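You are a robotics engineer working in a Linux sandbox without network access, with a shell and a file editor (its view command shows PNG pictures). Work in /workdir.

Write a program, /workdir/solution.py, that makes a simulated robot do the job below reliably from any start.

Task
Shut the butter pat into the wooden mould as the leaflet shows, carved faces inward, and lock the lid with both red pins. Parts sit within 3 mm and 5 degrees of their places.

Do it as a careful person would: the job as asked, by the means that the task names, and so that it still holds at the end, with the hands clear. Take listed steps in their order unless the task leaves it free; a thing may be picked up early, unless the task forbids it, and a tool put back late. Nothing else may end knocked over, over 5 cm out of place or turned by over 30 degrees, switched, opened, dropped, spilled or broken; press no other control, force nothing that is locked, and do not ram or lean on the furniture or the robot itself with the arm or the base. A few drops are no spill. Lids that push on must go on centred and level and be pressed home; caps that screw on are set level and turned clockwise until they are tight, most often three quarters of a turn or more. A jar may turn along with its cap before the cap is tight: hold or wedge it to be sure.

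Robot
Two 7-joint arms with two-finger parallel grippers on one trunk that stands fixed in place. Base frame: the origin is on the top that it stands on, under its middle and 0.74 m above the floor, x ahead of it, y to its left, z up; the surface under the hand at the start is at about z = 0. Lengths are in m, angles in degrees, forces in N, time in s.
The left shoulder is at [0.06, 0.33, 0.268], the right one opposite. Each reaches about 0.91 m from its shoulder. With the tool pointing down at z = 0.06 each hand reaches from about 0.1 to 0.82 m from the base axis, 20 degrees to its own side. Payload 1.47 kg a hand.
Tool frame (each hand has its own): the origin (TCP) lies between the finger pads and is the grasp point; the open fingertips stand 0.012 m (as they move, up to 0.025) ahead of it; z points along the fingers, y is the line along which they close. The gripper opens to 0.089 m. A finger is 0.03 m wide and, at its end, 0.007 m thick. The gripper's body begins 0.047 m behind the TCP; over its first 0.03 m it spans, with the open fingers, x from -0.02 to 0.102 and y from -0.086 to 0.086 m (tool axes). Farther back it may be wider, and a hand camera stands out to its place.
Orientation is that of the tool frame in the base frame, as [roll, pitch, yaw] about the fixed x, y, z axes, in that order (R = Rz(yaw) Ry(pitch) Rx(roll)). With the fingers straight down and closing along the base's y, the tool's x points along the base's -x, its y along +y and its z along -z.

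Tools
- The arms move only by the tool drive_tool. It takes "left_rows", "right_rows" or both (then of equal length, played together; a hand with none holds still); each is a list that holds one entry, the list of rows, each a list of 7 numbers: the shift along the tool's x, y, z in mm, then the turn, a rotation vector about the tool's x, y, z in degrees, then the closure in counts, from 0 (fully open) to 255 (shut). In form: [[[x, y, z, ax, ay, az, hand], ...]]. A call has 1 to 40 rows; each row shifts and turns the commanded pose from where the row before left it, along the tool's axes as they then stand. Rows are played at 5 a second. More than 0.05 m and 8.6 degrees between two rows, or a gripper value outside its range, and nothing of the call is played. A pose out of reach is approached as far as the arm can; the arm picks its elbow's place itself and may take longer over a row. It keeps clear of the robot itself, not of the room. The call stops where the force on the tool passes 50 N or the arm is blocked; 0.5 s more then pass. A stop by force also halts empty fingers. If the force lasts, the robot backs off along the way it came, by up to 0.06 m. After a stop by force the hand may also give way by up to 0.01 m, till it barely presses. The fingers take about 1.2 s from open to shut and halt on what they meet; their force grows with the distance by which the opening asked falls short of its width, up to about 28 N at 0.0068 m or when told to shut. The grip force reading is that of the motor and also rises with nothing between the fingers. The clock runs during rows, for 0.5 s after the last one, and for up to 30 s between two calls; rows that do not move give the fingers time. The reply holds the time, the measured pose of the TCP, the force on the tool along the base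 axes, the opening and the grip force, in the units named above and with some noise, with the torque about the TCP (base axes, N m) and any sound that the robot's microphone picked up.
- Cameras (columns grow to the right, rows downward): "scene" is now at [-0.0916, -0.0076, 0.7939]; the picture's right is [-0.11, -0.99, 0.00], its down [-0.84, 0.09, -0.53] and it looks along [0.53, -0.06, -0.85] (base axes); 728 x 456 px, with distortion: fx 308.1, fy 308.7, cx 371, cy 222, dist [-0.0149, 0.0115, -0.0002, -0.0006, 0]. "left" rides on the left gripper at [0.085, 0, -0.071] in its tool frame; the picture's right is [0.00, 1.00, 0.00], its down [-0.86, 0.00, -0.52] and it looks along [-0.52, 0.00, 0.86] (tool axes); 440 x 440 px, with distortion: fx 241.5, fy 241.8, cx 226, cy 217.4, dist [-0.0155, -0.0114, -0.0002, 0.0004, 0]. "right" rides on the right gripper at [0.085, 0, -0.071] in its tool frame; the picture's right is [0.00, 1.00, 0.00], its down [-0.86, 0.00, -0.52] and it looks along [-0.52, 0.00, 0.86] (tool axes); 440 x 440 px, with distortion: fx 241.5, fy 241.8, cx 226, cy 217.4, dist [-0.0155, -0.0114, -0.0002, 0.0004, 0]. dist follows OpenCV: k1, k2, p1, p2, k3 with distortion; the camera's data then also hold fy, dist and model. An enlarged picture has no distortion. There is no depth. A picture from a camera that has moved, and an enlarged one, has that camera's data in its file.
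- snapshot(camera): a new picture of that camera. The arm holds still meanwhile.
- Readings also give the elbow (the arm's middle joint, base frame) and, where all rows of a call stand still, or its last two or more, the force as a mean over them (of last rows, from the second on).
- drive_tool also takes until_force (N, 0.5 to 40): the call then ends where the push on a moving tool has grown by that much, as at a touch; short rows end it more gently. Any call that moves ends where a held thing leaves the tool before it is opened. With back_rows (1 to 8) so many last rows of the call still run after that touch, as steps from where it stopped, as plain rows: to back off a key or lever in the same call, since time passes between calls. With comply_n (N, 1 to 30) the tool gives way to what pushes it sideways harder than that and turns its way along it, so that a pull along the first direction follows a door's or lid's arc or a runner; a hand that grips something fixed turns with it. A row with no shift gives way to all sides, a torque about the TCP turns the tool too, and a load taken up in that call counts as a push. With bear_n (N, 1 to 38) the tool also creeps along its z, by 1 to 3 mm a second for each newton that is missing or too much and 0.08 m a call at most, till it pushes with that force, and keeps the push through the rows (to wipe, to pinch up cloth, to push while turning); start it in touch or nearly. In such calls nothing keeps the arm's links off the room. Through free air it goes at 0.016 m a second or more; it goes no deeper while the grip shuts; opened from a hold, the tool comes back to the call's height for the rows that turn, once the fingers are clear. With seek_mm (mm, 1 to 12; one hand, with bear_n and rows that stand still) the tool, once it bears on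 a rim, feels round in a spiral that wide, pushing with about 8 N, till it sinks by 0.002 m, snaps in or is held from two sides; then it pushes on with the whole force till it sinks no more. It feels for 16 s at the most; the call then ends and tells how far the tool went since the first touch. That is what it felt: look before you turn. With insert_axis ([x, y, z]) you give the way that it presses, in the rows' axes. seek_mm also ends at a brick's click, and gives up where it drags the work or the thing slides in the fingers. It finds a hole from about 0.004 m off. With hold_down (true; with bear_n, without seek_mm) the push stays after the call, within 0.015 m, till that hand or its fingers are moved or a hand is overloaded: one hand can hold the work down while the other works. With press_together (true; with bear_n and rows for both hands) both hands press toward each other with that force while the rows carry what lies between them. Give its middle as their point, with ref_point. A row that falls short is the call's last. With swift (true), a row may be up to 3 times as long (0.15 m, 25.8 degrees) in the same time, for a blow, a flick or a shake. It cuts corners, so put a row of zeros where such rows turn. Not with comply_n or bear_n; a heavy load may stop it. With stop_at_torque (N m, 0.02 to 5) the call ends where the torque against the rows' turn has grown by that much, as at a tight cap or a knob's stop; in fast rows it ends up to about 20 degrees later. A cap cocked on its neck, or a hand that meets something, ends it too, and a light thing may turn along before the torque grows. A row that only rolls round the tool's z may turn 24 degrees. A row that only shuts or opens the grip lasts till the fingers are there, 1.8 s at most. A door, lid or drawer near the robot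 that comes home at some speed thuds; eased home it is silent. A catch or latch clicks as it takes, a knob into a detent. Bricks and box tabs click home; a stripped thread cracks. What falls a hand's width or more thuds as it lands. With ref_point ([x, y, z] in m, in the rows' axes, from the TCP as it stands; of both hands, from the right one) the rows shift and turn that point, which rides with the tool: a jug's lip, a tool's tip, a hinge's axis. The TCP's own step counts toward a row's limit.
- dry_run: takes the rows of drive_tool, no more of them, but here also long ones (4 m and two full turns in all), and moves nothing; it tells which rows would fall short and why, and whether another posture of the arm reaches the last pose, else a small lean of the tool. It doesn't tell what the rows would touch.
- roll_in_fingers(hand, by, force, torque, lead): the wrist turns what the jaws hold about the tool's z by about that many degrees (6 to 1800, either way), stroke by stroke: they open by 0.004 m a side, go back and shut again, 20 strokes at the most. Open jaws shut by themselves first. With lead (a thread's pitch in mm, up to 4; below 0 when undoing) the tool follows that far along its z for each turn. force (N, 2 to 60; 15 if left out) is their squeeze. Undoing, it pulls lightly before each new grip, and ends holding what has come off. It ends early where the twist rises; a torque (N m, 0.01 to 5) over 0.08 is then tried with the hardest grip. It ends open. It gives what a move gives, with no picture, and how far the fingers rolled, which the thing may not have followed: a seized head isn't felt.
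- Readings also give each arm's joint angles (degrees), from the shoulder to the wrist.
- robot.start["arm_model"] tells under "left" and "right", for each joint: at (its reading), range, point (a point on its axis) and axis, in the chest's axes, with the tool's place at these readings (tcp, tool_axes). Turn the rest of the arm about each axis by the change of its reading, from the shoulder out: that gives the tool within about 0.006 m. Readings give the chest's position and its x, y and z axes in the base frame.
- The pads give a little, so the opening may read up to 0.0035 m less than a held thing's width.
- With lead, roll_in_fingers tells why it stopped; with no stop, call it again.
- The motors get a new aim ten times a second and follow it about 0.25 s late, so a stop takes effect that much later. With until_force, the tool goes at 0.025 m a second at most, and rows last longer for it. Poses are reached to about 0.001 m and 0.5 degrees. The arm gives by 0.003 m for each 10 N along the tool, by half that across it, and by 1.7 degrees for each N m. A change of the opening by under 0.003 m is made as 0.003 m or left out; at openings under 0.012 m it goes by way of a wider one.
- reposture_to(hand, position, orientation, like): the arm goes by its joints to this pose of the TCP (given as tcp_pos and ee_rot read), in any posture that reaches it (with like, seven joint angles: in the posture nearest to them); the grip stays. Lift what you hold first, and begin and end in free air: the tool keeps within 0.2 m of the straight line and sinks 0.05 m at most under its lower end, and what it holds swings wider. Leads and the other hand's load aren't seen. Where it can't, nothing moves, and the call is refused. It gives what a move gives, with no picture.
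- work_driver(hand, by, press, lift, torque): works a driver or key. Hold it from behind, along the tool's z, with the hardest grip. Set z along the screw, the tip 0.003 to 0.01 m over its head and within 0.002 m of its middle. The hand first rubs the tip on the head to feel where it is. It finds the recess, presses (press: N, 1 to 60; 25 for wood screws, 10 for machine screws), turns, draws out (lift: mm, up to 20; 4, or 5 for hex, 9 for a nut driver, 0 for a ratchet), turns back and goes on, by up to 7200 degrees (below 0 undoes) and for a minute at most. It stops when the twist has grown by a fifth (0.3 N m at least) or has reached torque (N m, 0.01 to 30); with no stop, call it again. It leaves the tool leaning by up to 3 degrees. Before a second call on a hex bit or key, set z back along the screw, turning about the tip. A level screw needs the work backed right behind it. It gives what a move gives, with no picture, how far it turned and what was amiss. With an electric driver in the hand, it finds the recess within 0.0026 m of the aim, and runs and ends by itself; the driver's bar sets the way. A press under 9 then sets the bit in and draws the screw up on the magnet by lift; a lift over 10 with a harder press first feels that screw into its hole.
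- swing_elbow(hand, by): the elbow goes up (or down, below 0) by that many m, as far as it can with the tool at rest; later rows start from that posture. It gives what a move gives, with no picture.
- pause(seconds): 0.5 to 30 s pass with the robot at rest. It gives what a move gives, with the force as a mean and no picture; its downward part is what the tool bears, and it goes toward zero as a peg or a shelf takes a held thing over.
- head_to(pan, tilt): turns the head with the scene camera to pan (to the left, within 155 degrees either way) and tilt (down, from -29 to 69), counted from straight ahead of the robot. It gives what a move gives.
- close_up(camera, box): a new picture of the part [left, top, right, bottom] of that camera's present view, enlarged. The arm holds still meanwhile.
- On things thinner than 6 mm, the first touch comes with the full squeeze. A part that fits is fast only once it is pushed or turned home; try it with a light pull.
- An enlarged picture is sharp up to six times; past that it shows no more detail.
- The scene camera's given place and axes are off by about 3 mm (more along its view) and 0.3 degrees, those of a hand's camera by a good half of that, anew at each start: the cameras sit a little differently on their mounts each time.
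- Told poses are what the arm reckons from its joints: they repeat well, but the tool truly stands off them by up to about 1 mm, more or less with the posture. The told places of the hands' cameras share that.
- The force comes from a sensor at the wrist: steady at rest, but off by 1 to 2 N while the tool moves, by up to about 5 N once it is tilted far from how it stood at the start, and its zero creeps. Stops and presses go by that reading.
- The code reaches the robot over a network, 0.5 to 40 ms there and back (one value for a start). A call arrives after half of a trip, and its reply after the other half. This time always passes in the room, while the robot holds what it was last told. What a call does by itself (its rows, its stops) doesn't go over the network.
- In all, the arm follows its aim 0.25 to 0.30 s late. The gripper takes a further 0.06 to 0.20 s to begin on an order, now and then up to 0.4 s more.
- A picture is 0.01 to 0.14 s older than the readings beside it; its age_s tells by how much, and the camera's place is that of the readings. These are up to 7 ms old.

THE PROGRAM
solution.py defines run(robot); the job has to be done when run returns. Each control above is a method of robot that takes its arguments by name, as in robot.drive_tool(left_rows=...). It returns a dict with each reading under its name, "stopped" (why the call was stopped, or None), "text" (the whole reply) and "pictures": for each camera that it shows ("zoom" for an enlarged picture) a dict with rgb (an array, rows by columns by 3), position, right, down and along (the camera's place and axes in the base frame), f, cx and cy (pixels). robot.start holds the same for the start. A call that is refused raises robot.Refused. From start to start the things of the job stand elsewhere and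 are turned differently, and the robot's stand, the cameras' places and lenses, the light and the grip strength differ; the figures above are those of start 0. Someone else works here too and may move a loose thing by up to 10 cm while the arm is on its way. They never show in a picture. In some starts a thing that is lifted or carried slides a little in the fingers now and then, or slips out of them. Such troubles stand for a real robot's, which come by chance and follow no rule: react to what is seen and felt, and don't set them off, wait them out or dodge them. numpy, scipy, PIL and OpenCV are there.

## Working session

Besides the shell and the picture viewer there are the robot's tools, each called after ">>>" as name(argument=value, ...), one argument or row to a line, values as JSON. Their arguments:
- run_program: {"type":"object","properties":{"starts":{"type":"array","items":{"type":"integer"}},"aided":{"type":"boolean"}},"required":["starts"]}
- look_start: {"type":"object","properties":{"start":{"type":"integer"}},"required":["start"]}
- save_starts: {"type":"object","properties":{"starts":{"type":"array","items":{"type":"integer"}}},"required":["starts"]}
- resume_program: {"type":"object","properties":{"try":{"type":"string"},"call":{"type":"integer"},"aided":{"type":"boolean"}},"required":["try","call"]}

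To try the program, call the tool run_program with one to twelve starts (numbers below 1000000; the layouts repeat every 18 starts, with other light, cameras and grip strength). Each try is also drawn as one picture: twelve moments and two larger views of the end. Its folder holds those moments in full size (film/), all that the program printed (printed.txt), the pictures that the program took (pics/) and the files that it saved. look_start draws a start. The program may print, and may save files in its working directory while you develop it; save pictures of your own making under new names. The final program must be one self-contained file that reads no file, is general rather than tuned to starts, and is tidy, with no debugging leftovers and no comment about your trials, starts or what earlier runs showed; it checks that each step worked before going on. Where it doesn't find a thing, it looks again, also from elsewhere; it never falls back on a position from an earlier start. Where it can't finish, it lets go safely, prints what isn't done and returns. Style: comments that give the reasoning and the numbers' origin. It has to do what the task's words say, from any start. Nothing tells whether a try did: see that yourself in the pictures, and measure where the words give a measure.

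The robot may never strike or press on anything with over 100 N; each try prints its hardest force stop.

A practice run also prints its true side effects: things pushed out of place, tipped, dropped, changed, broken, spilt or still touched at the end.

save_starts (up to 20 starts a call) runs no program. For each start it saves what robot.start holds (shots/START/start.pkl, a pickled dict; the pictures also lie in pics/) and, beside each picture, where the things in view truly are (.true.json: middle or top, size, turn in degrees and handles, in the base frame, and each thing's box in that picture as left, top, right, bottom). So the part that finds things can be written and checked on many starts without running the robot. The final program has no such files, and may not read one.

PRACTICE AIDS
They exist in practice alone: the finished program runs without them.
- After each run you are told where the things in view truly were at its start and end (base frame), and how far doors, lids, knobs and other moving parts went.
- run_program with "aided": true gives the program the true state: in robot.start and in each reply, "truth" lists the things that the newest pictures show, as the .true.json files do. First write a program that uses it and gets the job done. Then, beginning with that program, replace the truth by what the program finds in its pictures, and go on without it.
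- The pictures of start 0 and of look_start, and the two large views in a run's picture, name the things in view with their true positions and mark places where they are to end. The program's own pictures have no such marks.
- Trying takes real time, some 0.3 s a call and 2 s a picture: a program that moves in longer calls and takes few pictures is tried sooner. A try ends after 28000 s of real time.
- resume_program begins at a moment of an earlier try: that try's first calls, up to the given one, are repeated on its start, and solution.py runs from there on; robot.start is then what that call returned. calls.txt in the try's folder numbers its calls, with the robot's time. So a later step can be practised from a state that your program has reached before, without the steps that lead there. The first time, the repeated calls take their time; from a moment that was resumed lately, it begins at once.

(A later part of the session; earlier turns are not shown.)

```bash
cd /workdir/dev; cat geo.py parts.py
```

```text
import collections
import functools
import itertools
import math

import cv2
import numpy as np
from scipy.spatial import ConvexHull, cKDTree
from scipy.spatial.transform import Rotation as Rot

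MM = 0.001
X, Y, Z = np.eye(3)


def pose(p=(0, 0, 0), R=np.eye(3)):
    T = np.eye(4)
    T[:3, :3], T[:3, 3] = R, p
    return T


def shift(x=0.0, y=0.0, z=0.0):
    return pose((x, y, z))


def turn(axis, degrees):
    return pose(R=Rot.from_rotvec(np.asarray(axis) * degrees, degrees=True).as_matrix())


def inv(T):
    return pose(-T[:3, :3].T @ T[:3, 3], T[:3, :3].T)


def apply(T, points):
    return points @ T[:3, :3].T + T[:3, 3]


def unit(vectors):
    return vectors / (np.linalg.norm(vectors, axis=-1, keepdims=True) + 1e-12)


def twist(v):
    """The pose made of a shift (m) and a rotation vector (rad)."""
    return pose(v[:3], Rot.from_rotvec(v[3:]).as_matrix())


def untwist(T):
    return np.r_[T[:3, 3], Rot.from_matrix(T[:3, :3]).as_rotvec()]


def heading(T):
    return math.degrees(math.atan2(T[1, 0], T[0, 0]))


def apart(A, B):
    """Distance (m) and angle (degrees) between two poses."""
    v = untwist(inv(A) @ B)
    return np.linalg.norm(v[:3]), math.degrees(np.linalg.norm(v[3:]))


def box(x, y, z):
    return list(itertools.product(x, y, z))


def mirrored(pieces, axis):
    flip = np.where(np.arange(3) == axis, -1, 1)
    return list(pieces) + [np.array(piece) * flip for piece in pieces]


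def prism(outline, z):
    return [(a, b, c) for a, b in outline for c in z]


def round_piece(profile, sides=24):
    """A solid of revolution about z from (radius, z) pairs."""
    angles = np.arange(sides) * 2 * np.pi / sides
    return [(r * math.cos(a), r * math.sin(a), z) for r, z in profile for a in angles]


class Shape:
    """A union of convex pieces, each given by its corners in mm, with points on its edges
    every `spacing` mm. Its sharp edges are rounded with the radius `rounding`."""

    def __init__(self, pieces, spacing=2.5, rounding=0.0):
        self.hulls = [ConvexHull(np.array(piece, float) * MM) for piece in pieces]
        faces = [np.unique(h.equations.round(7), axis=0) for h in self.hulls]
        self.planes = np.concatenate(faces)
        self.first = np.cumsum([0] + [len(f) for f in faces[:-1]])
        self.corners = np.concatenate([h.points for h in self.hulls])
        self.low, self.high = self.corners.min(0), self.corners.max(0)
        self.middle = (self.low + self.high) / 2
        self.radius = np.linalg.norm(self.corners - self.middle, axis=1).max()
        if spacing:
            self._sample_edges(spacing * MM, rounding * MM)

    def distance(self, points):
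        """A lower bound of the distance to the shape; negative inside it."""
        d = points @ self.planes[:, :3].T + self.planes[:, 3]
        return np.maximum.reduceat(d, self.first, axis=-1).min(-1)

    def hides(self, eye, points, grow):
        """Which points the shape, grown by `grow`, hides from the eye."""
        height = self.planes[:, :3] @ eye + self.planes[:, 3] - grow
        rate = (points - eye) @ self.planes[:, :3].T
        rate[rate == 0] = 1e-12
        t = -height / rate
        enter = np.maximum.reduceat(np.where(rate < 0, t, 0), self.first, axis=1)
        leave = np.minimum.reduceat(np.where(rate > 0, t, 1), self.first, axis=1)
        return (np.maximum(enter, 0) < np.minimum(leave, 1)).any(1)

    def _sample_edges(self, spacing, rounding):
        rows = []
        for hull in self.hulls:
            for i, neighbours in enumerate(hull.neighbors):
                for j in neighbours[neighbours > i]:
                    n1, n2 = hull.equations[i, :3], hull.equations[j, :3]
                    if n1 @ n2 > 0.9999:
                        continue
                    a, b = hull.points[np.intersect1d(hull.simplices[i], hull.simplices[j])]
                    length = np.linalg.norm(b - a)
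                    count = max(1, round(length / spacing))
                    rows += [(a + (b - a) * (k + 0.5) / count, (b - a) / length, n1, n2) for k in range(count)]
        points, along, n1, n2 = np.array(rows).transpose(1, 0, 2)
        # Where pieces join, the solid fills half or all of a small ring round the seam: that is no edge.
        angles = (np.arange(24) + 0.37) * 2 * np.pi / 24
        ring = np.cos(angles)[:, None, None] * n1 + np.sin(angles)[:, None, None] * np.cross(along, n1)
        solid = np.array([self.distance(points + 0.3 * MM * offset) < 0 for offset in ring])
        filled, sharp = solid.mean(0), (n1 * n2).sum(1) < 0.6
        real = np.where(sharp, (abs(filled - 0.5) > 0.1) & (filled < 0.9), filled < 0.55)
        real[cKDTree(points).query_pairs(0.1 * MM, output_type="ndarray")[:, 1]] = False
        self.points, self.along, self.n1, self.n2, self.sharp = (a[real] for a in (points, along, n1, n2, sharp))
        self.outward = unit(np.where(solid[..., None], 0, ring).sum(0)[real])
        self.rounding = rounding * (sharp & (filled < 0.5))[real, None]

    def edges_from(self, eye):
        """The edge points that show from the eye, as outline or as crease, and their directions."""
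        ray = unit(eye - self.points)
        c1, c2 = (ray * self.n1).sum(1), (ray * self.n2).sum(1)
        outline, crease = c1 * c2 <= 0, self.sharp & (np.minimum(c1, c2) > 0.08)
        shown = np.flatnonzero((outline | crease) & (abs((ray * self.along).sum(1)) < 0.985))
        shown = shown[~self.hides(eye, (self.points + 0.3 * MM * self.outward)[shown], -0.05 * MM)]
        # A rounded edge is a piece of a cylinder: an outline where the ray grazes it, else a crease down its middle.
        grazed = unit(np.cross(self.along, ray))
        grazed *= np.sign((grazed * self.outward).sum(1, keepdims=True))
        axis = self.points - self.rounding * (self.n1 + self.n2) / (1 + (self.n1 * self.n2).sum(1, keepdims=True))
        points = axis + self.rounding * np.where(outline[:, None], grazed, self.outward)
        return points[shown], self.along[shown]


class Body:
    """A shape at a pose."""

    def __init__(self, shape, T):
        self.shape, self.T = shape, T

    @property
    def middle(self):
        return apply(self.T, self.shape.middle)

    @property
    def corners(self):
        return apply(self.T, self.shape.corners)

    def hides(self, eye, points, grow):
        hidden = np.linalg.norm(np.cross(unit(points - eye), self.middle - eye), axis=1) < self.shape.radius + 2 * grow
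        back = inv(self.T)
        hidden[hidden] = self.shape.hides(apply(back, eye), apply(back, points[hidden]), grow)
        return hidden


class View:
    """An undistorted picture with its camera's pose (x right, y down, z along)."""

    def __init__(self, picture, correction=np.eye(4), blockers=()):
        self.f, self.c = picture["f"], np.array([picture["cx"], picture["cy"]])
        rgb = np.ascontiguousarray(picture["rgb"][..., :3], np.uint8)
        if "dist" in picture:
            K = np.array([[self.f, 0, self.c[0]], [0, picture["fy"], self.c[1]], [0, 0, 1]])
            square = np.array([[self.f, 0, self.c[0]], [0, self.f, self.c[1]], [0, 0, 1]])
            maps = cv2.initUndistortRectifyMap(K, np.array(picture["dist"], float), None, square, rgb.shape[1::-1], cv2.CV_32F)
            rgb = cv2.remap(rgb, *maps, cv2.INTER_CUBIC, borderMode=cv2.BORDER_REPLICATE)
        self.rgb = rgb
        self.smooth = cv2.GaussianBlur(rgb.astype(np.float32), (0, 0), 0.8)
        self.clear = np.pad(np.ones(np.array(rgb.shape[:2]) - 8, np.uint8), 4)      # pixels that may be used
        axes = Rot.from_matrix(np.array([picture[k] for k in ("right", "down", "along")]).T).as_matrix()
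        self.T = pose(picture["position"], axes) @ correction
        self.blockers = list(blockers)

    @property
    def eye(self):
        return self.T[:3, 3]

    def project(self, points):
        local = (points - self.eye) @ self.T[:3, :3]
        return self.c + self.f * local[..., :2] / np.maximum(local[..., 2:], 1e-3)

    def scale(self, point):
        """Pixels for each metre at that point."""
        return self.f / max((point - self.eye) @ self.T[:3, 2], 0.02)

    def sample(self, image, uv):
        flat = uv.astype(np.float32).reshape(len(uv), -1, 2)
        values = cv2.remap(image, flat, None, cv2.INTER_LINEAR, borderMode=cv2.BORDER_REPLICATE)
        return values.reshape(uv.shape[:-1] + image.shape[2:])

    def cover(self, balls):
        """Leaves out the pixels behind the robot's links."""
        for ball in balls[(balls[:, :3] - self.eye) @ self.T[:3, 2] > balls[:, 3] + 0.02]:
            across = np.linalg.svd((ball[:3] - self.eye)[None])[2][1:]
            rim = ball[:3] + ball[3] * np.array(round_piece([(1.08, 0)], 12))[:, :2] @ across
            cv2.fillConvexPoly(self.clear, self.project(rim).clip(-9999, 9999).astype(np.int32), 0)
        return self

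    def shows(self, points, others=()):
        """Which points are in the picture and not behind, or just beside, something else."""
        if len(points) == 0:
            return np.zeros(0, bool)
        shown = self.sample(self.clear, self.project(points)) > 0
        lifted = points + 3 * MM * unit(self.eye - points)      # clear of what they rest on
        for bodies, margin in ((others, 0.7 * MM), (self.blockers, 1.5 * MM)):
            for body in bodies:
                shown[shown] = ~body.hides(self.eye, lifted[shown], margin)
        return shown

    def edges(self, shape, T, others=()):
        """The edge points of a shape at T that this view shows, and their directions, in the shape's frame."""
        points, along = shape.edges_from(apply(inv(T), self.eye))
        shown = self.shows(apply(T, points), others)
        return points[shown], along[shown]

    def edge_offsets(self, points, along, reach):
        """For each edge point: the picture's normal to it, the offset (px) of the likeliest
        colour step within `reach` px along that normal, and the step's contrast."""
        uv = self.project(points)
        tangent = unit(self.project(points + 0.1 * MM * along) - uv)
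        normal = tangent @ np.array([[0, 1], [-1, 0]])
        steps = np.arange(-math.ceil(2 * reach) - 2, math.ceil(2 * reach) + 3) / 2
        line = uv[:, None] + steps[:, None] * normal[:, None]
        profile = sum(self.sample(self.smooth, line + t * tangent[:, None]) for t in (-1.5, 0, 1.5)) / 3
        slope = np.linalg.norm(profile[:, 2:] - profile[:, :-2], axis=2)
        contrast = slope / (np.linalg.norm(profile[:, 1:-1], axis=2) + 60)
        before, here, after = slope[:, :-2], slope[:, 1:-1], slope[:, 2:]
        peak = (here >= before) & (here > after)
        merit = peak * np.minimum(contrast[:, 1:-1], 0.12) * np.exp(-0.5 * (steps[2:-2] / (0.6 * reach)) ** 2)
        pick = np.arange(len(uv)), merit.argmax(1)
        bend = np.minimum(before[pick] - 2 * here[pick] + after[pick], -1e-6)
        offset = steps[2:-2][pick[1]] + 0.25 * np.clip((before[pick] - after[pick]) / bend, -1, 1)
        return normal, offset, contrast[:, 1:-1][pick] * peak[pick]

    def pixel_rates(self, points, normal):
        """How fast each point's image moves along its normal (px) as the point moves (m)."""
        local = (points - self.eye) @ self.T[:3, :3]
        sideways = normal * self.f / local[:, 2:]
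        return np.c_[sideways, -(sideways * local[:, :2]).sum(1) / local[:, 2]] @ self.T[:3, :3].T


def spread(shifts, turns):
    """Standard deviations of a pose along and about its own axes, from mm and degrees."""
    return np.r_[np.broadcast_to(shifts, 3) * MM, np.radians(np.broadcast_to(turns, 3))]


Fit = collections.namedtuple("Fit", "T match seen proof")


def fit(shape, T, views, sigma, others=(), reach=4 * MM, prior=None):
    """Draws the shape's edges onto the pictures' edges by robust least squares, seeking them
    within `reach` at first and ever closer. `sigma` ties the pose to the prior.

    Gives the pose, how well the edge points in view match (0 to 1), what share is in view, and
    the match with each point counted by how much it alone tells of the pose."""
    prior = T if prior is None else prior
    scales = [view.scale(apply(T, shape.middle)) for view in views]
    # An edge matches within a pixel, or within the 0.35 mm by which a model may be off.
    tolerances = [max(1.0, 0.35 * MM * scale) for scale in scales]
    rounds = 2 + max(0, math.ceil(math.log(max(reach * s / (1.5 * t) for s, t in zip(scales, tolerances))) / math.log(1.7)))
    for k in range(rounds):
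        rows = []
        for view, scale, tolerance in zip(views, scales, tolerances):
            points, along = view.edges(shape, T, others)
            if len(points):
                r = max(1.5 * tolerance, reach * scale / 1.7 ** k)
                normal, offset, contrast = view.edge_offsets(apply(T, points), along @ T[:3, :3].T, r)
                rate = view.pixel_rates(apply(T, points), normal) @ T[:3, :3]
                rows.append(np.c_[np.c_[rate, np.cross(points, rate), offset, 0 * offset + r] / tolerance, contrast])
        if not rows:
            return Fit(T, 0.0, 0.0, 0.0)
        table = np.concatenate(rows)
        J, offset, r, weight = table[:, :6], table[:, 6], table[:, 7], np.clip((table[:, 8] - 0.008) / 0.04, 0, 1)
        drift, step = untwist(inv(prior) @ T), np.zeros(6)
        for width in (r, r / 2, r / 3, r / 3):
            w = weight / (1 + ((offset - J @ step) / width) ** 2) ** 2 / np.maximum(1.0, r / 2) ** 2
            step = np.linalg.solve(J.T * w @ J + np.diag(sigma ** -2.0), J.T * w @ offset - drift / sigma ** 2)
        T = T @ twist(step)
    whole = sum(len(shape.edges_from(apply(inv(T), view.eye))[0]) for view in views)
    matches = (abs(offset - J @ step) < 1) * np.sqrt(weight)
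    leverage = (J @ np.linalg.inv(J.T @ J + np.diag(sigma ** -2.0)) * J).sum(1)
    return Fit(T, matches.mean(), min(1.0, len(offset) / whole), np.average(matches, weights=leverage))
from geo import *


# ---------------------------------------------------------------------------------------------
# The things (mm; origin in the middle of the foot, the pin's in its middle). The sizes were
# measured by fitting these models to enlarged pictures from several sides.
# ---------------------------------------------------------------------------------------------

ROUNDING = 0.8      # of the wood's edges


def tray(x, y):
    """A 10 mm plate with rounded corners."""
    corner = ((x, y - 12), (x - 3.5, y - 3.5), (x - 12, y))
    return prism([(i * a, j * b) for a, b in corner for i in (1, -1) for j in (1, -1)], (0, 10))


def base_pieces():
    """An 18 mm plate with two grooves 8 mm deep, and two posts with a square hole each."""
    ends = [box((60.6, 100), (34.3, 45.7), (10, 18))]
    rim = [box((-100, 100), (45.7, 66), (10, 18))] + mirrored(ends, 0)
    post = [box(x, (-6, 6), z) for x, z in (((66, 90), (18, 90.2)), ((66, 72.3), (90.2, 101.6)),
                                            ((83.7, 90), (90.2, 101.6)), ((66, 90), (101.6, 115)))]
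    return [box((-100, 100), (-66, 66), (0, 10)), box((-100, 100), (-34.3, 34.3), (10, 18))] + mirrored(rim, 1) + mirrored(post, 0)


def side_pieces(whole, notched):
    """A board 120 by 10 mm with two notches, each 40 mm from its middle."""
    return [box((-60, 60), (-5, 5), whole), box((-34.4, 34.4), (-5, 5), notched)] + mirrored([box((45.6, 60), (-5, 5), notched)], 0)


def lid_pieces():
    """A plate with a plug under it, a knob on it and two ears with a slot for a post."""
    z = (10, 22)
    plate = prism([(i * x, j * y) for x, y in ((48, 46), (58, 15)) for i in (1, -1) for j in (1, -1)], z)
    ear = [box((58, 65.2), (-15, 15), z), box((90.8, 100), (-15, 15), z)] + mirrored([box((65.2, 90.8), (6.8, 15), z)], 1)
    knob = [round_piece([(10, 22), (10, 30)]), round_piece([(13, 30), (15, 33), (15, 47), (14, 49), (12, 50)])]
    return [plate, box((-33, 33), (-33, 33), (0, 10))] + knob + mirrored(ear, 0)


def board_pieces():
    """The board with its square of paper and two cradles for each pin."""
    cradle = (((-12, -5.6), 26), ((-5.6, 5.6), 22), ((5.6, 12), 26))
    cradles = [box((x + a, x + b), (y - 3, y + 3), (10, top)) for x in (20, 85) for y in (-88, -42) for (a, b), top in cradle]
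    return [tray(120, 130), box((-110, -20), (-110, -20), (10, 10.5))] + cradles


SLOTS = (90, 30, -30, -90)      # along the rack's y
SHAPES = {
    "base": Shape(base_pieces(), rounding=ROUNDING),
    "tall side": Shape(side_pieces((0, 37), (37, 68)), 2, ROUNDING),
    "low side": Shape(side_pieces((31.4, 60), (0, 31.4)), 2, ROUNDING),
    "butter": Shape([round_piece([(25.2, 0), (27.2, 0.8), (28, 2.8), (28, 43.2), (27.2, 45.2), (25.2, 46)], 48)]),
    "lid": Shape(lid_pieces(), rounding=ROUNDING),
    "pin": Shape([np.array(round_piece([(3.5, -35), (5, -32), (5, 32), (3.5, 35)]))[:, [2, 0, 1]]], 1),
    "rack": Shape([tray(90, 130)] + [box((-28, 28), (y + 6 * s, y + 12 * s), (10, 22)) for y in SLOTS for s in (1, -1)], 4, ROUNDING),
    "board": Shape(board_pieces(), 4, ROUNDING),
    "leaflet": Shape([box((-210, 210), (-96, 96), (0, 1)),
                      [(x, y, z) for x in (-210, 210) for y, z in ((-96.5, 0), (-95, 0), (56, 265), (57.5, 265))]], 8),
}
```

```bash
cd /workdir/dev; cat see.py table.py
```

```text
from parts import *


# ---------------------------------------------------------------------------------------------
# Finding things in pictures
# ---------------------------------------------------------------------------------------------

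# Colours are taken against the table's own, which takes out exposure and colour cast: mean and
# spread of log green, log red/green and log blue/green, sampled from the things' tops.
DARK = (-0.6, 0.13, 0.05), (0.25, 0.07, 0.09)
PALE = (0.0, -0.04, 0.02), (0.25, 0.06, 0.08)
COLOURS = {"base": DARK, "rack": DARK, "board": DARK, "tall side": PALE, "low side": PALE, "lid": PALE,
           "butter": ((0.22, -0.10, -0.15), (0.2, 0.05, 0.06)), "pin": ((-0.8, 0.55, 0.22), (0.4, 0.15, 0.15)),
           "leaflet": ((0.1, -0.08, 0.18), (0.3, 0.06, 0.07))}


def mosaic(wide, tiles):
    """One sharp view from a wide one and enlarged parts of it, each of which has its own exposure."""
    zoom = max(tile.f for tile in tiles) / wide.f
    size = tuple(int(n * zoom) for n in wide.rgb.shape[1::-1])

    def spread_out(view, image):
        k = wide.f * zoom / view.f
        return cv2.warpAffine(image, np.c_[k * np.eye(2), wide.c * zoom - k * view.c], size, flags=cv2.INTER_CUBIC)

    rough = spread_out(wide, wide.rgb).astype(np.float32)
    total, weights = 1e-3 * rough, np.full(rough.shape[:2], 1e-3, np.float32)
    for tile in tiles:
        weight = spread_out(tile, cv2.distanceTransform(tile.clear, cv2.DIST_C, 3)).clip(0, 20)
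        sharp = spread_out(tile, tile.rgb).astype(np.float32)
        gain = np.median((rough[weight > 1][::7] + 1) / (sharp[weight > 1][::7] + 1), 0)
        total += weight[..., None] * sharp * gain
        weights += weight
    right, down, along = wide.T[:3, :3].T
    return View(dict(rgb=(total / weights[..., None]).clip(0, 255), f=wide.f * zoom, cx=wide.c[0] * zoom, cy=wide.c[1] * zoom,
                     position=wide.eye, right=right, down=down, along=along))


class Search:
    """Slides and turns a shape's outline over the part of a view that shows a rectangle of the
    table. Level edges keep their shape when the view is laid onto the plane that they lie in."""

    def __init__(self, view, low, high, cell, margin):
        self.view, self.cell = view, cell
        self.low, self.count = np.array(low), (np.subtract(high, low) / cell).astype(int) + 1
        self.pad = int(margin / cell) + 2
        self.centre = np.r_[np.add(low, high) / 2, 0]
        blur = max(0.4 * cell / 2 * view.scale(self.centre), 0.8)
        self.tones = np.log(cv2.GaussianBlur(view.rgb.astype(np.float32), (0, 0), blur) + 8)
        self.planes, self.tints = {}, {}

    def pixels(self, z, split):
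        x, y = (low + (np.arange((n + 2 * self.pad) * split) / split - self.pad) * self.cell for low, n in zip(self.low, self.count))
        return self.view.project(np.stack(np.broadcast_arrays(x[:, None], y, z), -1).astype(np.float32))

    def edge_maps(self, level):
        """For each of 8 directions, how strongly an edge runs that way through each cell of a plane."""
        if level not in self.planes:
            uv = self.pixels(level * 0.01, 2)
            flat = self.view.sample(self.tones, uv)
            gx, gy = cv2.Sobel(flat, -1, 0, 1) / 4, cv2.Sobel(flat, -1, 1, 0) / 4
            xx, xy, yy = (np.einsum("ijk,ijk->ij", a, b) for a, b in ((gx, gx), (gx, gy), (gy, gy)))
            across = [np.sqrt(np.maximum(xx * s * s - 2 * xy * s * c + yy * c * c, 0))
                      for s, c in ((math.sin(k * math.pi / 8), math.cos(k * math.pi / 8)) for k in range(8))]
            pure = [cv2.dilate(np.maximum(across[k] - 1.5 * across[k - 4], 0), np.ones((3, 3)))[::2, ::2] for k in range(8)]
            maps = np.array([p / (p + 0.15) for p in pure], np.float32)
            # Clutter has edges every way; what is out of sight counts as a weak edge.
            self.planes[level] = np.where(self.view.sample(self.view.clear, uv[::2, ::2]) > 0, maps - 0.5 * maps.mean(0), np.float32(0.2))
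        return self.planes[level]

    def table_tone(self):
        tones = self.view.sample(self.tones, self.pixels(0, 1)[self.pad:-self.pad, self.pad:-self.pad]).reshape(-1, 3)
        warm = tones[(tones[:, 0] - tones[:, 2] > 0.35) & (tones[:, 0] - tones[:, 1] < 0.6)]
        return np.median(warm[warm[:, 1] > np.median(warm[:, 1]) - 0.1], 0) if len(warm) else tones.mean(0)

    def tint_map(self, level, colour):
        if (level, colour) not in self.tints:
            uv = self.pixels(level * 0.01, 1)
            red, green, blue = np.moveaxis(self.view.sample(self.tones, uv) - self.table_tone, -1, 0)
            misfit = sum(((value - mean) / sigma) ** 2 for value, mean, sigma in zip((green, red - green, blue - green), *colour))
            self.tints[level, colour] = np.where(self.view.sample(self.view.clear, uv) > 0, np.exp(-misfit / 4), 0.3).astype(np.float32)
        return self.tints[level, colour]

    def mean(self, points, maps):
        """For every cell, the mean of what the points meet when the shape's origin is there."""
        levels = np.round(points[:, 2] / 0.01).astype(int)
        ray = self.centre + points - self.view.eye
        cells = np.round((points + ray * ((levels * 0.01 - points[:, 2]) / ray[:, 2])[:, None])[:, :2] / self.cell).astype(int)
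        total = np.zeros(self.count, np.float32)
        for k, (i, j) in enumerate(cells.clip(-self.pad, self.pad) + self.pad):
            total += maps(k, levels[k])[i:i + self.count[0], j:j + self.count[1]]
        return total / max(len(points), 1)

    def best(self, shape, rest, yaws, colour=None, count=4):
        """The likeliest poses, with scores, of the shape at `rest` turned by any of the yaws."""
        best, turned = np.full(self.count, -1, np.float32), np.zeros(self.count)
        top = top_points(shape, rest)
        for yaw in yaws:
            T = turn(Z, yaw) @ rest
            points, along = shape.edges_from(apply(inv(T), self.view.eye - self.centre))
            points, along = apply(T, points), along @ T[:3, :3].T
            level = np.flatnonzero(abs(along[:, 2]) < 0.3)
            level = level[np.linspace(0, len(level) - 1, min(len(level), 120)).astype(int)]
            ways = np.round(np.arctan2(along[level, 1], along[level, 0]) * 8 / np.pi).astype(int) % 8
            score = self.mean(points[level], lambda k, z: self.edge_maps(z)[ways[k]])
            if colour is not None:
                score *= 0.3 + self.mean(apply(turn(Z, yaw), top), lambda k, z: self.tint_map(z, colour))
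            turned[score > best] = yaw
            best = np.maximum(best, score)
        peaks = np.argwhere(best == cv2.dilate(best, np.ones((5, 5))))
        peaks = peaks[np.argsort(-best[tuple(peaks.T)])[:count]]
        return [(float(best[i, j]), shift(*(self.low + self.cell * np.array([i, j]))) @ turn(Z, turned[i, j]) @ rest) for i, j in peaks]


def top_points(shape, rest):
    """Points on the faces that look upward when the shape is at `rest`."""
    corners = apply(rest, shape.corners)
    low, high = corners.min(0), corners.max(0)
    spots = low[:2] + (high - low)[:2] * (0.04 + 0.92 * np.random.default_rng(0).random((80, 2)))
    columns = np.concatenate(np.broadcast_arrays(spots[:, None, :1], spots[:, None, 1:], np.arange(high[2], low[2], -MM)[:, None]), -1)
    inside = shape.distance(apply(inv(rest), columns)) < 0.5 * MM
    return columns[np.arange(len(spots)), inside.argmax(1)][inside.any(1)]


def carved_face(view, kind, T, others):
    """Whether a side's flower is on its +y face (1) or its -y face (-1); 0 if this view can't tell.

    The flower's six dark petals make the brightness swing six times round its middle."""
    middle = np.array([0, 0, 35 if kind == "tall side" else 27]) * MM
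    facing = unit(apply(inv(T), view.eye) - middle)[1]
    angle, radius = (a.ravel() for a in np.meshgrid(np.radians(np.arange(0, 360, 5)), np.array([10, 12, 14]) * MM))
    swings = []
    for dx, dz in itertools.product(np.array([-2, 0, 2]) * MM, repeat=2):
        ring = apply(T, middle + np.c_[dx + radius * np.cos(angle), np.full(len(angle), np.sign(facing) * 5 * MM), dz + radius * np.sin(angle)])
        shown = view.shows(ring, others)
        if shown.mean() > 0.6:
            tone = np.log(view.sample(view.smooth, view.project(ring[shown])).sum(1) + 20)
            a = angle[shown]
            swings.append(np.linalg.lstsq(np.c_[-np.cos(6 * a), np.cos(a), np.sin(a), a ** 0], tone, rcond=None)[0][0])
    if not swings or abs(facing) < 0.2:
        return 0
    return int(np.sign(facing)) * (1 if max(swings) > 0.07 else -1 if max(swings) < 0.025 and abs(facing) > 0.35 else 0)
from see import *


# ---------------------------------------------------------------------------------------------
# What lies where
# ---------------------------------------------------------------------------------------------

SIDES = ("tall side", "low side")
# The part of the table that the hands can reach.
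TABLE = np.array([(0.03, -0.72), (0.95, 0.6)])
# For each kind: the turn after which it looks the same again, the heights at which it rests
# upright (on the table, on the 10 mm board or rack, in a cradle), and the least score of a find.
KINDS = {"leaflet": (360, (0,), 0.36), "board": (360, (0,), 0.18), "rack": (180, (0,), 0.2), "base": (180, (0,), 0.36),
         "tall side": (180, (10, 0), 0.4), "low side": (180, (10, 0), 0.45), "lid": (180, (10, 0), 0.36),
         "butter": (1, (10, 0), 0.27), "pin": (180, (27, 15, 5), 0.36)}


class Thing(Body):
    def __init__(self, kind):
        super().__init__(SHAPES[kind], None)        # no pose while it isn't found
        self.kind = kind
        self.faced = kind not in SIDES              # a side's pose has the carved face on +y once this is set
        self.seat = None                            # its pose on the base once it is fitted
        self.held = False


def joined(bodies):
    """One shape made of several, for the search."""
    return Shape([apply(body.T, hull.points) / MM for body in bodies for hull in body.shape.hulls], 5)


class Table:
    def __init__(self):
        self.things = [Thing(kind) for kind in KINDS for _ in range(2 if kind in SIDES or kind == "pin" else 1)]
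        self.leaflet, self.board, self.rack, self.base = self.things[:4]

    def known(self, but=None):
        return [thing for thing in self.things if thing.T is not None and thing is not but]

    def standing(self, but=None):
        return [thing for thing in self.known(but) if not thing.held]

    def loose(self, *kinds):
        return [thing for thing in self.standing() if thing.kind in kinds and thing.seat is None]

    def fitted(self, *kinds):
        return [thing for thing in self.things if thing.seat is not None and (not kinds or thing.kind in kinds)]

    def put(self, thing, T):
        thing.T = T
        if thing is self.base:
            for part in self.fitted():
                part.T = None if T is None else T @ part.seat

    def play(self, thing):
        """How far a resting thing's pose may be from a level guess. Lid and butter may lie aslant on
        the board's edge; sides and pins show too little of their height and tilt to leave them free."""
        if thing.kind in ("lid", "butter"):
            return spread(5, (6, 6, 3 if thing.kind == "lid" else 0.01))
        if thing.kind == "pin":
            return spread((5, 5, 1), (0.01, 0.5, 4))
        return spread((5, 5, 0.7), (1, 0.3, 3) if thing.kind in SIDES else (0.2, 0.2, 3))

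    def match(self, thing, T, views, sigma=None, reach=4 * MM):
        others = [other for other in self.known(thing) if other.kind != "leaflet" or thing.kind != "board"]
        return fit(thing.shape, T, views, self.play(thing) if sigma is None else sigma, others, reach)

    def taken(self, thing, T):
        """Whether another thing is known to be where this one would be."""
        middle = apply(T, thing.shape.middle)
        flat = ("board", "rack", "base")
        return any(np.linalg.norm(other.middle - middle) < (0.12 if thing.kind in flat and other.kind in flat else 0.025)
                   for other in self.standing(thing) if (other.kind in flat) == (thing.kind in flat))

    # ----- close by

    def track(self, thing, view, within):
        """Updates a thing that is within that distance of its last pose; tells whether it was there."""
        found = self.match(thing, thing.T, [view])
        if found.match < 0.8:
            search = Search(view, thing.T[:2, 3] - within, thing.T[:2, 3] + within, 2 * MM if within < 0.05 else 3 * MM, thing.shape.radius + 0.02)
            period, heights, _ = KINDS[thing.kind]
            yaws = heading(thing.T) + (np.arange(-12, 13, 2) if within < 0.05 else np.arange(-60, 61, 3)) * (period > 1)
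            shape = self.outline(thing)
            starts = [T for z in heights for _, T in search.best(shape, shift(z=z * MM), np.unique(yaws), count=2) if not self.taken(thing, T)]
            found = max([found] + [self.match(thing, T, [view]) for T in starts], key=lambda f: f.match * min(f.seen, 0.4))
        if found.match < 0.6 or found.seen < 0.15:
            return False
        self.put(thing, found.T)
        return True

    def track_around(self, thing, view):
        """Updates a thing and its neighbours; tells whether it, and the rack that holds it, were there."""
        near = [other for other in self.standing() if other.seat is None and other is not self.leaflet
                and np.linalg.norm(other.middle - thing.middle) < other.shape.radius + 0.06]
        there = {other: self.track(other, view, 0.02) for other in near}
        return there[thing] and (thing.kind not in SIDES or there.get(self.rack, True))

    def outline(self, thing):
        """The shape to search for: the base with what is fitted to it."""
        if thing is self.base and self.fitted():
            return joined([Body(thing.shape, np.eye(4))] + [Body(part.shape, part.seat) for part in self.fitted()])
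        return thing.shape

    # ----- anywhere

    def guesses(self, thing):
        """Where a thing is kept before use."""
        if thing.kind in SIDES and self.rack.T is not None:
            return [self.rack.T @ shift(0, y * MM, 10 * MM) for y in SLOTS]
        return []

    def seek(self, thing, search):
        period, heights, least = KINDS[thing.kind]
        shape, colour = self.outline(thing), COLOURS[thing.kind]
        if thing is self.base and self.fitted():
            period = 360
        if thing is self.rack:      # the sides hide most of it, so it is sought with them
            shape = joined([Body(shape, np.eye(4))] + [Body(SHAPES[kind], shift(0, y * MM, 10 * MM)) for kind, y in zip(2 * SIDES, SLOTS)])
            period, colour = 360, None
        starts = [(1.0, T) for T in self.guesses(thing)]
        for attempt in range(2):
            finds = [(score, self.match(thing, T, [search.view], reach=5 * MM)) for score, T in starts if score > least and not self.taken(thing, T)]
            finds = [(score * (0.5 + f.match), f.T) for score, f in finds if f.match > (0.7 if thing.kind in SIDES else 0.3) and not self.taken(thing, f.T)]
            if finds:
                self.put(thing, max(finds, key=lambda find: find[0])[1])
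                return
            # The yaw's step moves the outline by one cell or so.
            yaws = np.arange(0, period, np.clip(math.degrees(1.25 * search.cell / np.linalg.norm(shape.high[:2])), 2, 8))
            if attempt == 0:
                starts = search.best(shape, shift(z=heights[0] * MM), yaws, colour, 10 if thing.kind in SIDES else 5)

    def forget_moved(self, view):
        """Drops the poses of things that the view should show, but doesn't show there."""
        finds = {thing: self.match(thing, thing.T, [view], reach=6 * MM) for thing in self.standing() if thing.seat is None}
        for thing, found in finds.items():
            if found.seen > 0.15 and (found.match < 0.55 or apart(found.T, thing.T)[0] > 0.012):
                self.put(thing, None)
                thing.faced = thing.kind not in SIDES

    def survey(self, view, low, high):
        """Seeks all that is missing in that rectangle of the table."""
        search = Search(view, low, high, 4 * MM, 0.24)
        for thing in self.things:
            if thing.T is None and thing.seat is None:
                self.seek(thing, search)
        self.read_faces(view)

    def read_faces(self, view):
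        for side in self.standing():
            if not side.faced:
                found = self.match(side, side.T, [view])
                face = found.match > 0.65 and carved_face(view, side.kind, found.T, self.known(side))
                if face:
                    side.T, side.faced = found.T @ turn(Z, 90 - 90 * face), True

    def sort_sides(self, view):
        """From a slant, tall and low sides can be told apart, and their faces read."""
        if self.rack.T is not None:
            before = self.rack.T
            self.track(self.rack, view, 0.02)
            for side in self.loose(*SIDES):
                if not side.faced:
                    side.T = self.rack.T @ inv(before) @ side.T
        unread = [side for side in self.loose(*SIDES) if not side.faced]
        places = [side.T for side in unread]

        def merit(order):
            for side, T in zip(unread, order):
                side.T = T
            return sum(self.match(side, side.T, [view]).match for side in unread)

        talls = sum(side.kind == SIDES[0] for side in unread)
        orders = [[places[i] for i in chosen + tuple(set(range(len(places))) - set(chosen))]
                  for chosen in itertools.combinations(range(len(places)), talls)]
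        merit(max(orders, key=merit))
        self.read_faces(view)
```

```bash
cd /workdir/dev; cat arm.py
```

```text
from geo import *


# ---------------------------------------------------------------------------------------------
# The hand (mm, tool frame), measured in pictures taken by the other hand's camera
# ---------------------------------------------------------------------------------------------

WIDEST = 88.7 * MM


def fingertip(opening):
    """How far the fingertips stand ahead of the TCP: they swing on 55 mm links."""
    return math.sqrt((56 * MM) ** 2 - (opening / 2 - 9 * MM) ** 2) - 31.5 * MM


def finger_pieces(opening, length=42):
    """One finger's end: the plate with the pad and the narrower rib behind it."""
    h, t = opening / 2 / MM, fingertip(opening) / MM
    return [box((-15.5, 15.5), (h + 0.3, h + 7.15), (t - length, t)), box((-9.4, 9.4), (h + 7.15, h + 12.8), (t - length, t - 11.3))]


def hand_pieces(opening):
    h, t = opening / 2 / MM, fingertip(opening) / MM
    knee_y, knee_z = np.interp(h, (5, 13, 27, 44), (55, 61, 74, 86)), np.interp(h, (5, 13, 27, 44), (-40, -44, -52, -66))

    def link(half_width, outline):
        return [(x, y, z) for x in (-half_width, half_width) for y, z in outline]

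    links = [link(14, [(h + 1, t - 42), (h + 16, t - 40), (h + 19, t - 46), (40, -58), (10, -58)]),
             link(9, [(h + 17, t - 42), (h + 10, t - 52), (knee_y, knee_z), (knee_y - 10, knee_z - 16)])]
    return mirrored(finger_pieces(opening) + links, 1) + [box((-24, 32), (-53, 53), (-150, -45))]


@functools.lru_cache(None)
def hand_shape(opening_mm):
    """What the hand hides from its own camera."""
    return Shape(hand_pieces(opening_mm * MM), spacing=None)


@functools.lru_cache(None)
def hand_points(opening_mm):
    """Points, 4 mm apart, on the edges of the hand with its camera, for checks of close fits."""
    extras = [box((73, 106), (-20, 20), (-100, -62)), box((-58, -24), (-19, 19), (-118, -79))]
    points = []
    for piece in hand_pieces(opening_mm * MM) + extras:
        hull = ConvexHull(np.array(piece) * MM)
        for i, j in {tuple(sorted(e)) for s in hull.simplices for e in itertools.combinations(s, 2)}:
            a, b = hull.points[[i, j]]
            points.append(np.linspace(a, b, 2 + int(np.linalg.norm(b - a) / (4 * MM))))
    points = np.unique(np.concatenate(points).round(5), axis=0)
    return points[points[:, 2] > -0.12]


def hand_gap(T, opening, bodies):
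    """The least distance between the hand at T and the bodies or the table."""
    points = apply(T, hand_points(round(opening / MM)))
    gap = points[:, 2].min()
    for body in bodies:
        local = apply(inv(body.T), points)
        local = local[((local > body.shape.corners.min(0) - 0.02) & (local < body.shape.corners.max(0) + 0.02)).all(1)]
        if len(local):
            gap = min(gap, body.shape.distance(local).min())
    return min(gap, 0.02)


# ---------------------------------------------------------------------------------------------
# The arms: kinematics, postures and paths
# ---------------------------------------------------------------------------------------------

# robot.start["arm_model"] turned back to all joints at zero, where the arm points straight up
# and its joints turn about z and y by turns. The left arm is the right one's mirror image.
UPPER_ARM, FOREARM, WRIST = np.array([[52.5, 0, 293], [-77.5, 0, 342.5], [-76, 0, 247]]) * MM
TOOL_AT_ZERO = np.diag([-1.0, -1, 1])

# Balls that fill the links, laid over the scene camera's pictures: link, centre from the
# shoulder, elbow or wrist (mm, link axes), radius.
LINK_BALLS = np.array([
    (0, 0, 0, -235, 65), (0, 0, 0, -165, 55), (0, 0, 0, -100, 55), (0, 0, 0, -45, 55), (0, 0, 10, 0, 58),
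    (1, 0, 85, 0, 54), (1, 0, 85, 55, 50), (1, 0, 80, 110, 54), (1, 0, 10, 115, 56), (1, 0, 0, 170, 52),
    (2, -45, 0, -70, 52), (2, -15, 0, -20, 56), (2, 0, 0, 10, 52),
    (3, 0, -80, 0, 52), (3, -38, -80, 42, 50), (3, -72, -75, 80, 50), (3, -77, -5, 85, 52), (3, -77, 0, 140, 47),
    (4, 0, 0, -150, 46), (4, 0, 0, -100, 46), (4, 0, 25, -55, 48), (4, 0, 45, 0, 46),
    (5, 0, -25, 0, 48), (5, -40, -15, 0, 48), (5, -76, 0, 5, 50), (5, -76, 0, 60, 45)], float)
# The head's post and neck (x, y, z, radius; m).
NECK = np.array([(0, 0, z, 0.06) for z in (0.02, 0.1, 0.18, 0.26, 0.34)]
                + [(-0.025 * k, 0, 0.34 + 0.09 * k, 0.06) for k in range(1, 5)] + [(-0.11, 0, 0.8, 0.1)])
# Out to the side and high up, the shoulder's bulge to the rear: clear of the view and of the other arm.
PARKED = np.radians([90, -15, -165, 75, 0, 92, 0])


def about(axis, angle):
    c, s, o = np.cos(angle), np.sin(angle), np.zeros_like(angle)
    rows = [c, o, s, o, o + 1, o, -s, o, c] if axis == "y" else [c, -s, o, s, c, o, o, o, o + 1]
    return np.stack(rows, -1).reshape(np.shape(angle) + (3, 3))


def ball_gaps(a, b):
    """Distances between two sets of balls (..., n, 4) and (..., m, 4)."""
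    squares = (a[..., :3] ** 2).sum(-1)[..., None] + (b[..., :3] ** 2).sum(-1)[..., None, :] \
        - 2 * a[..., :3] @ np.swapaxes(b[..., :3], -1, -2)
    return np.sqrt(np.maximum(squares, 0)) - a[..., 3:] - b[..., None, :, 3]


def between(A, B, step, degrees):
    """Poses on the straight way from A (left out) to B."""
    way = untwist(inv(A) @ B)
    count = max(1, math.ceil(max(np.linalg.norm(way[:3]) / step, np.linalg.norm(way[3:]) / math.radians(degrees)) - 1e-6))
    return [A @ twist(way * k / count) for k in range(1, count + 1)]


class Chain:
    """One arm's geometry. Postures are arrays (..., 7) in radians."""

    def __init__(self, name, start):
        side = 1 if name == "right" else -1
        model = start["arm_model"][name]
        self.shoulder = np.array(start["chest position"]) + model["point"][0]
        self.sense = np.array([side, 1, side, 1, side, 1, side])
        self.limits = np.radians(model["range"])
        self.limits[3, 1] = math.radians(170)      # here the forearm meets the upper arm
        self.link = LINK_BALLS[:, 0].astype(int)
        self.centres = LINK_BALLS[:, 1:4] * [1, side, 1] * MM

    def frames(self, q):
        q = q * self.sense
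        R = list(itertools.accumulate((about("zy"[i % 2], q[..., i]) for i in range(7)), np.matmul))
        elbow = self.shoulder + R[2] @ UPPER_ARM
        wrist = elbow + R[3] @ FOREARM
        origins = [self.shoulder + 0 * elbow] * 3 + [elbow, wrist, wrist, wrist + R[5] @ WRIST]
        return np.stack(R, -3), np.stack(origins, -2)

    def tool(self, q):
        R, origins = self.frames(q)
        return pose(origins[6], R[6] @ TOOL_AT_ZERO)

    def jacobian(self, R, origins):
        axes = np.stack([R[..., i, :, 2 - i % 2] for i in range(7)], -2) * self.sense[:, None]
        return np.swapaxes(np.concatenate([np.cross(axes, origins[..., 6:, :] - origins), axes], -1), -1, -2)

    def solve(self, T):
        """All postures that reach T, with the last joint in steps of 2 degrees."""
        q7 = np.radians(np.arange(-174, 175, 2.0))
        R6 = T[:3, :3] @ TOOL_AT_ZERO @ about("z", -q7)
        span = T[:3, 3] - R6 @ WRIST - self.shoulder
        a, b = np.linalg.norm(UPPER_ARM), np.linalg.norm(FOREARM)
        bend = ((span ** 2).sum(1) - a * a - b * b) / (2 * a * b)
        q4 = np.arccos(bend.clip(-1, 1)) + math.atan2(*UPPER_ARM[::2]) - math.atan2(*FOREARM[::2])
        span4, span6 = about("y", -q4) @ UPPER_ARM + FOREARM, np.einsum("nji,nj->ni", R6, span)
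        lean = span4[:, 2] / np.hypot(span6[:, 0], span6[:, 2])
        found = []
        for wrist_way, shoulder_way in itertools.product((1, -1), repeat=2):
            q6 = np.arctan2(-span6[:, 0], span6[:, 2]) + wrist_way * np.arccos(lean.clip(-1, 1))
            span5 = np.einsum("nij,nj->ni", about("y", q6), span6)
            q5 = np.arctan2(span4[:, 1], span4[:, 0]) - np.arctan2(span5[:, 1], span5[:, 0])
            R3 = shoulder_way * R6 @ about("y", -q6) @ about("z", -q5) @ about("y", -q4)
            q1, q3 = np.arctan2(R3[:, 1, 2], R3[:, 0, 2]), np.arctan2(R3[:, 2, 1], -R3[:, 2, 0])
            q2 = shoulder_way * np.arccos((shoulder_way * R3[:, 2, 2]).clip(-1, 1))
            found.append(np.stack([q1, q2, q3, q4, q5, q6, q7], 1)[(abs(bend) < 1) & (abs(lean) < 1)])
        q = (np.concatenate(found) * self.sense + np.pi) % (2 * np.pi) - np.pi
        return q[self.play(q) > 0]

    def follow(self, q, T):
        """The postures that drive_tool ends in: it moves the joints as little as it can."""
        for _ in range(3):
            R, origins = self.frames(q)
            error = np.c_[T[:3, 3] - origins[:, 6],
                          Rot.from_matrix(T[:3, :3] @ np.swapaxes(R[:, 6] @ TOOL_AT_ZERO, 1, 2)).as_rotvec()]
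            J = self.jacobian(R, origins)
            Jt = np.swapaxes(J, 1, 2)
            q = q + (Jt @ np.linalg.solve(J @ Jt + 1e-5 * np.eye(6), error[..., None]))[..., 0]
        return q, np.linalg.norm(error, axis=1) < 2e-3

    def play(self, q):
        """Degrees left to the nearest joint limit."""
        return np.degrees(np.minimum(q - self.limits[:, 0], self.limits[:, 1] - q).min(-1))

    def strain(self, q):
        """0 for an easy posture; grows near limits and singular postures, and with a low elbow."""
        R, origins = self.frames(q)
        ease = np.linalg.svd(self.jacobian(R, origins) * np.array([[1], [1], [1], [0.3], [0.3], [0.3]]), compute_uv=False)[..., -1]
        play = self.play(q)
        strain = (np.maximum(0, 25 - play) / 12) ** 2 + (np.maximum(0, 0.09 - ease) / 0.035) ** 2 \
            + (np.maximum(0, 0.42 - origins[..., 3, 2]) / 0.1) ** 2 + 0.1 * (q[..., 2] ** 2 + q[..., 4] ** 2)
        return np.where((play > 3) & (ease > 0.025), strain, np.inf)

    def balls(self, q, carried):
        """The links' balls, then those that ride on the tool, in the base frame."""
        R, origins = self.frames(q)
        anchor = np.array([0, 0, 3, 3, 4, 4])[self.link]
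        links = origins[..., anchor, :] + (R[..., self.link, :, :] @ self.centres[..., None])[..., 0]
        riding = origins[..., 6:, :] + carried[:, :3] @ np.swapaxes(R[..., 6, :, :] @ TOOL_AT_ZERO, -1, -2)
        centres = np.concatenate([links, riding], -2)
        radii = np.r_[LINK_BALLS[:, 4] * MM, carried[:, 3]]
        return np.concatenate([centres, np.broadcast_to(radii[:, None], centres.shape[:-1] + (1,))], -1)

    def self_gap(self, balls):
        """The least distance between links that aren't neighbours, and to the neck."""
        link = np.r_[self.link, np.full(balls.shape[-2] - len(self.link), 7)]
        gaps = ball_gaps(balls, balls[..., :len(self.link), :])
        gaps = np.where(link[:, None] - self.link >= 3, gaps, 1)
        return np.minimum(gaps.min((-1, -2)), ball_gaps(balls, NECK).min((-1, -2)))


def hand_balls(opening):
    h = opening / 2 / MM
    one_side = [(0, h + 5, 6, 25), (0, h + 12, -22, 22), (0, h + 32, -48, 24), (4, 25, -75, 42)]
    middle = [(0, 0, -130, 52), (88, 0, -80, 27), (52, 0, -108, 16), (-42, 0, -98, 28)]
    return np.concatenate([one_side, np.array(one_side) * [1, -1, 1, 1], middle]) * MM


def room_gap(balls, bodies):
    """The least distance of each set of balls from the table and the bodies."""
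    gaps = balls[..., 2] - balls[..., 3]
    for body in bodies:
        near = np.linalg.norm(balls[..., :3] - apply(body.T, body.shape.middle), axis=-1) < body.shape.radius + 0.12
        if near.any():
            distance = body.shape.distance(apply(inv(body.T), balls[near][:, :3])) - balls[near][:, 3]
            gaps[near] = np.minimum(gaps[near], distance)
    return gaps.min(-1)
```

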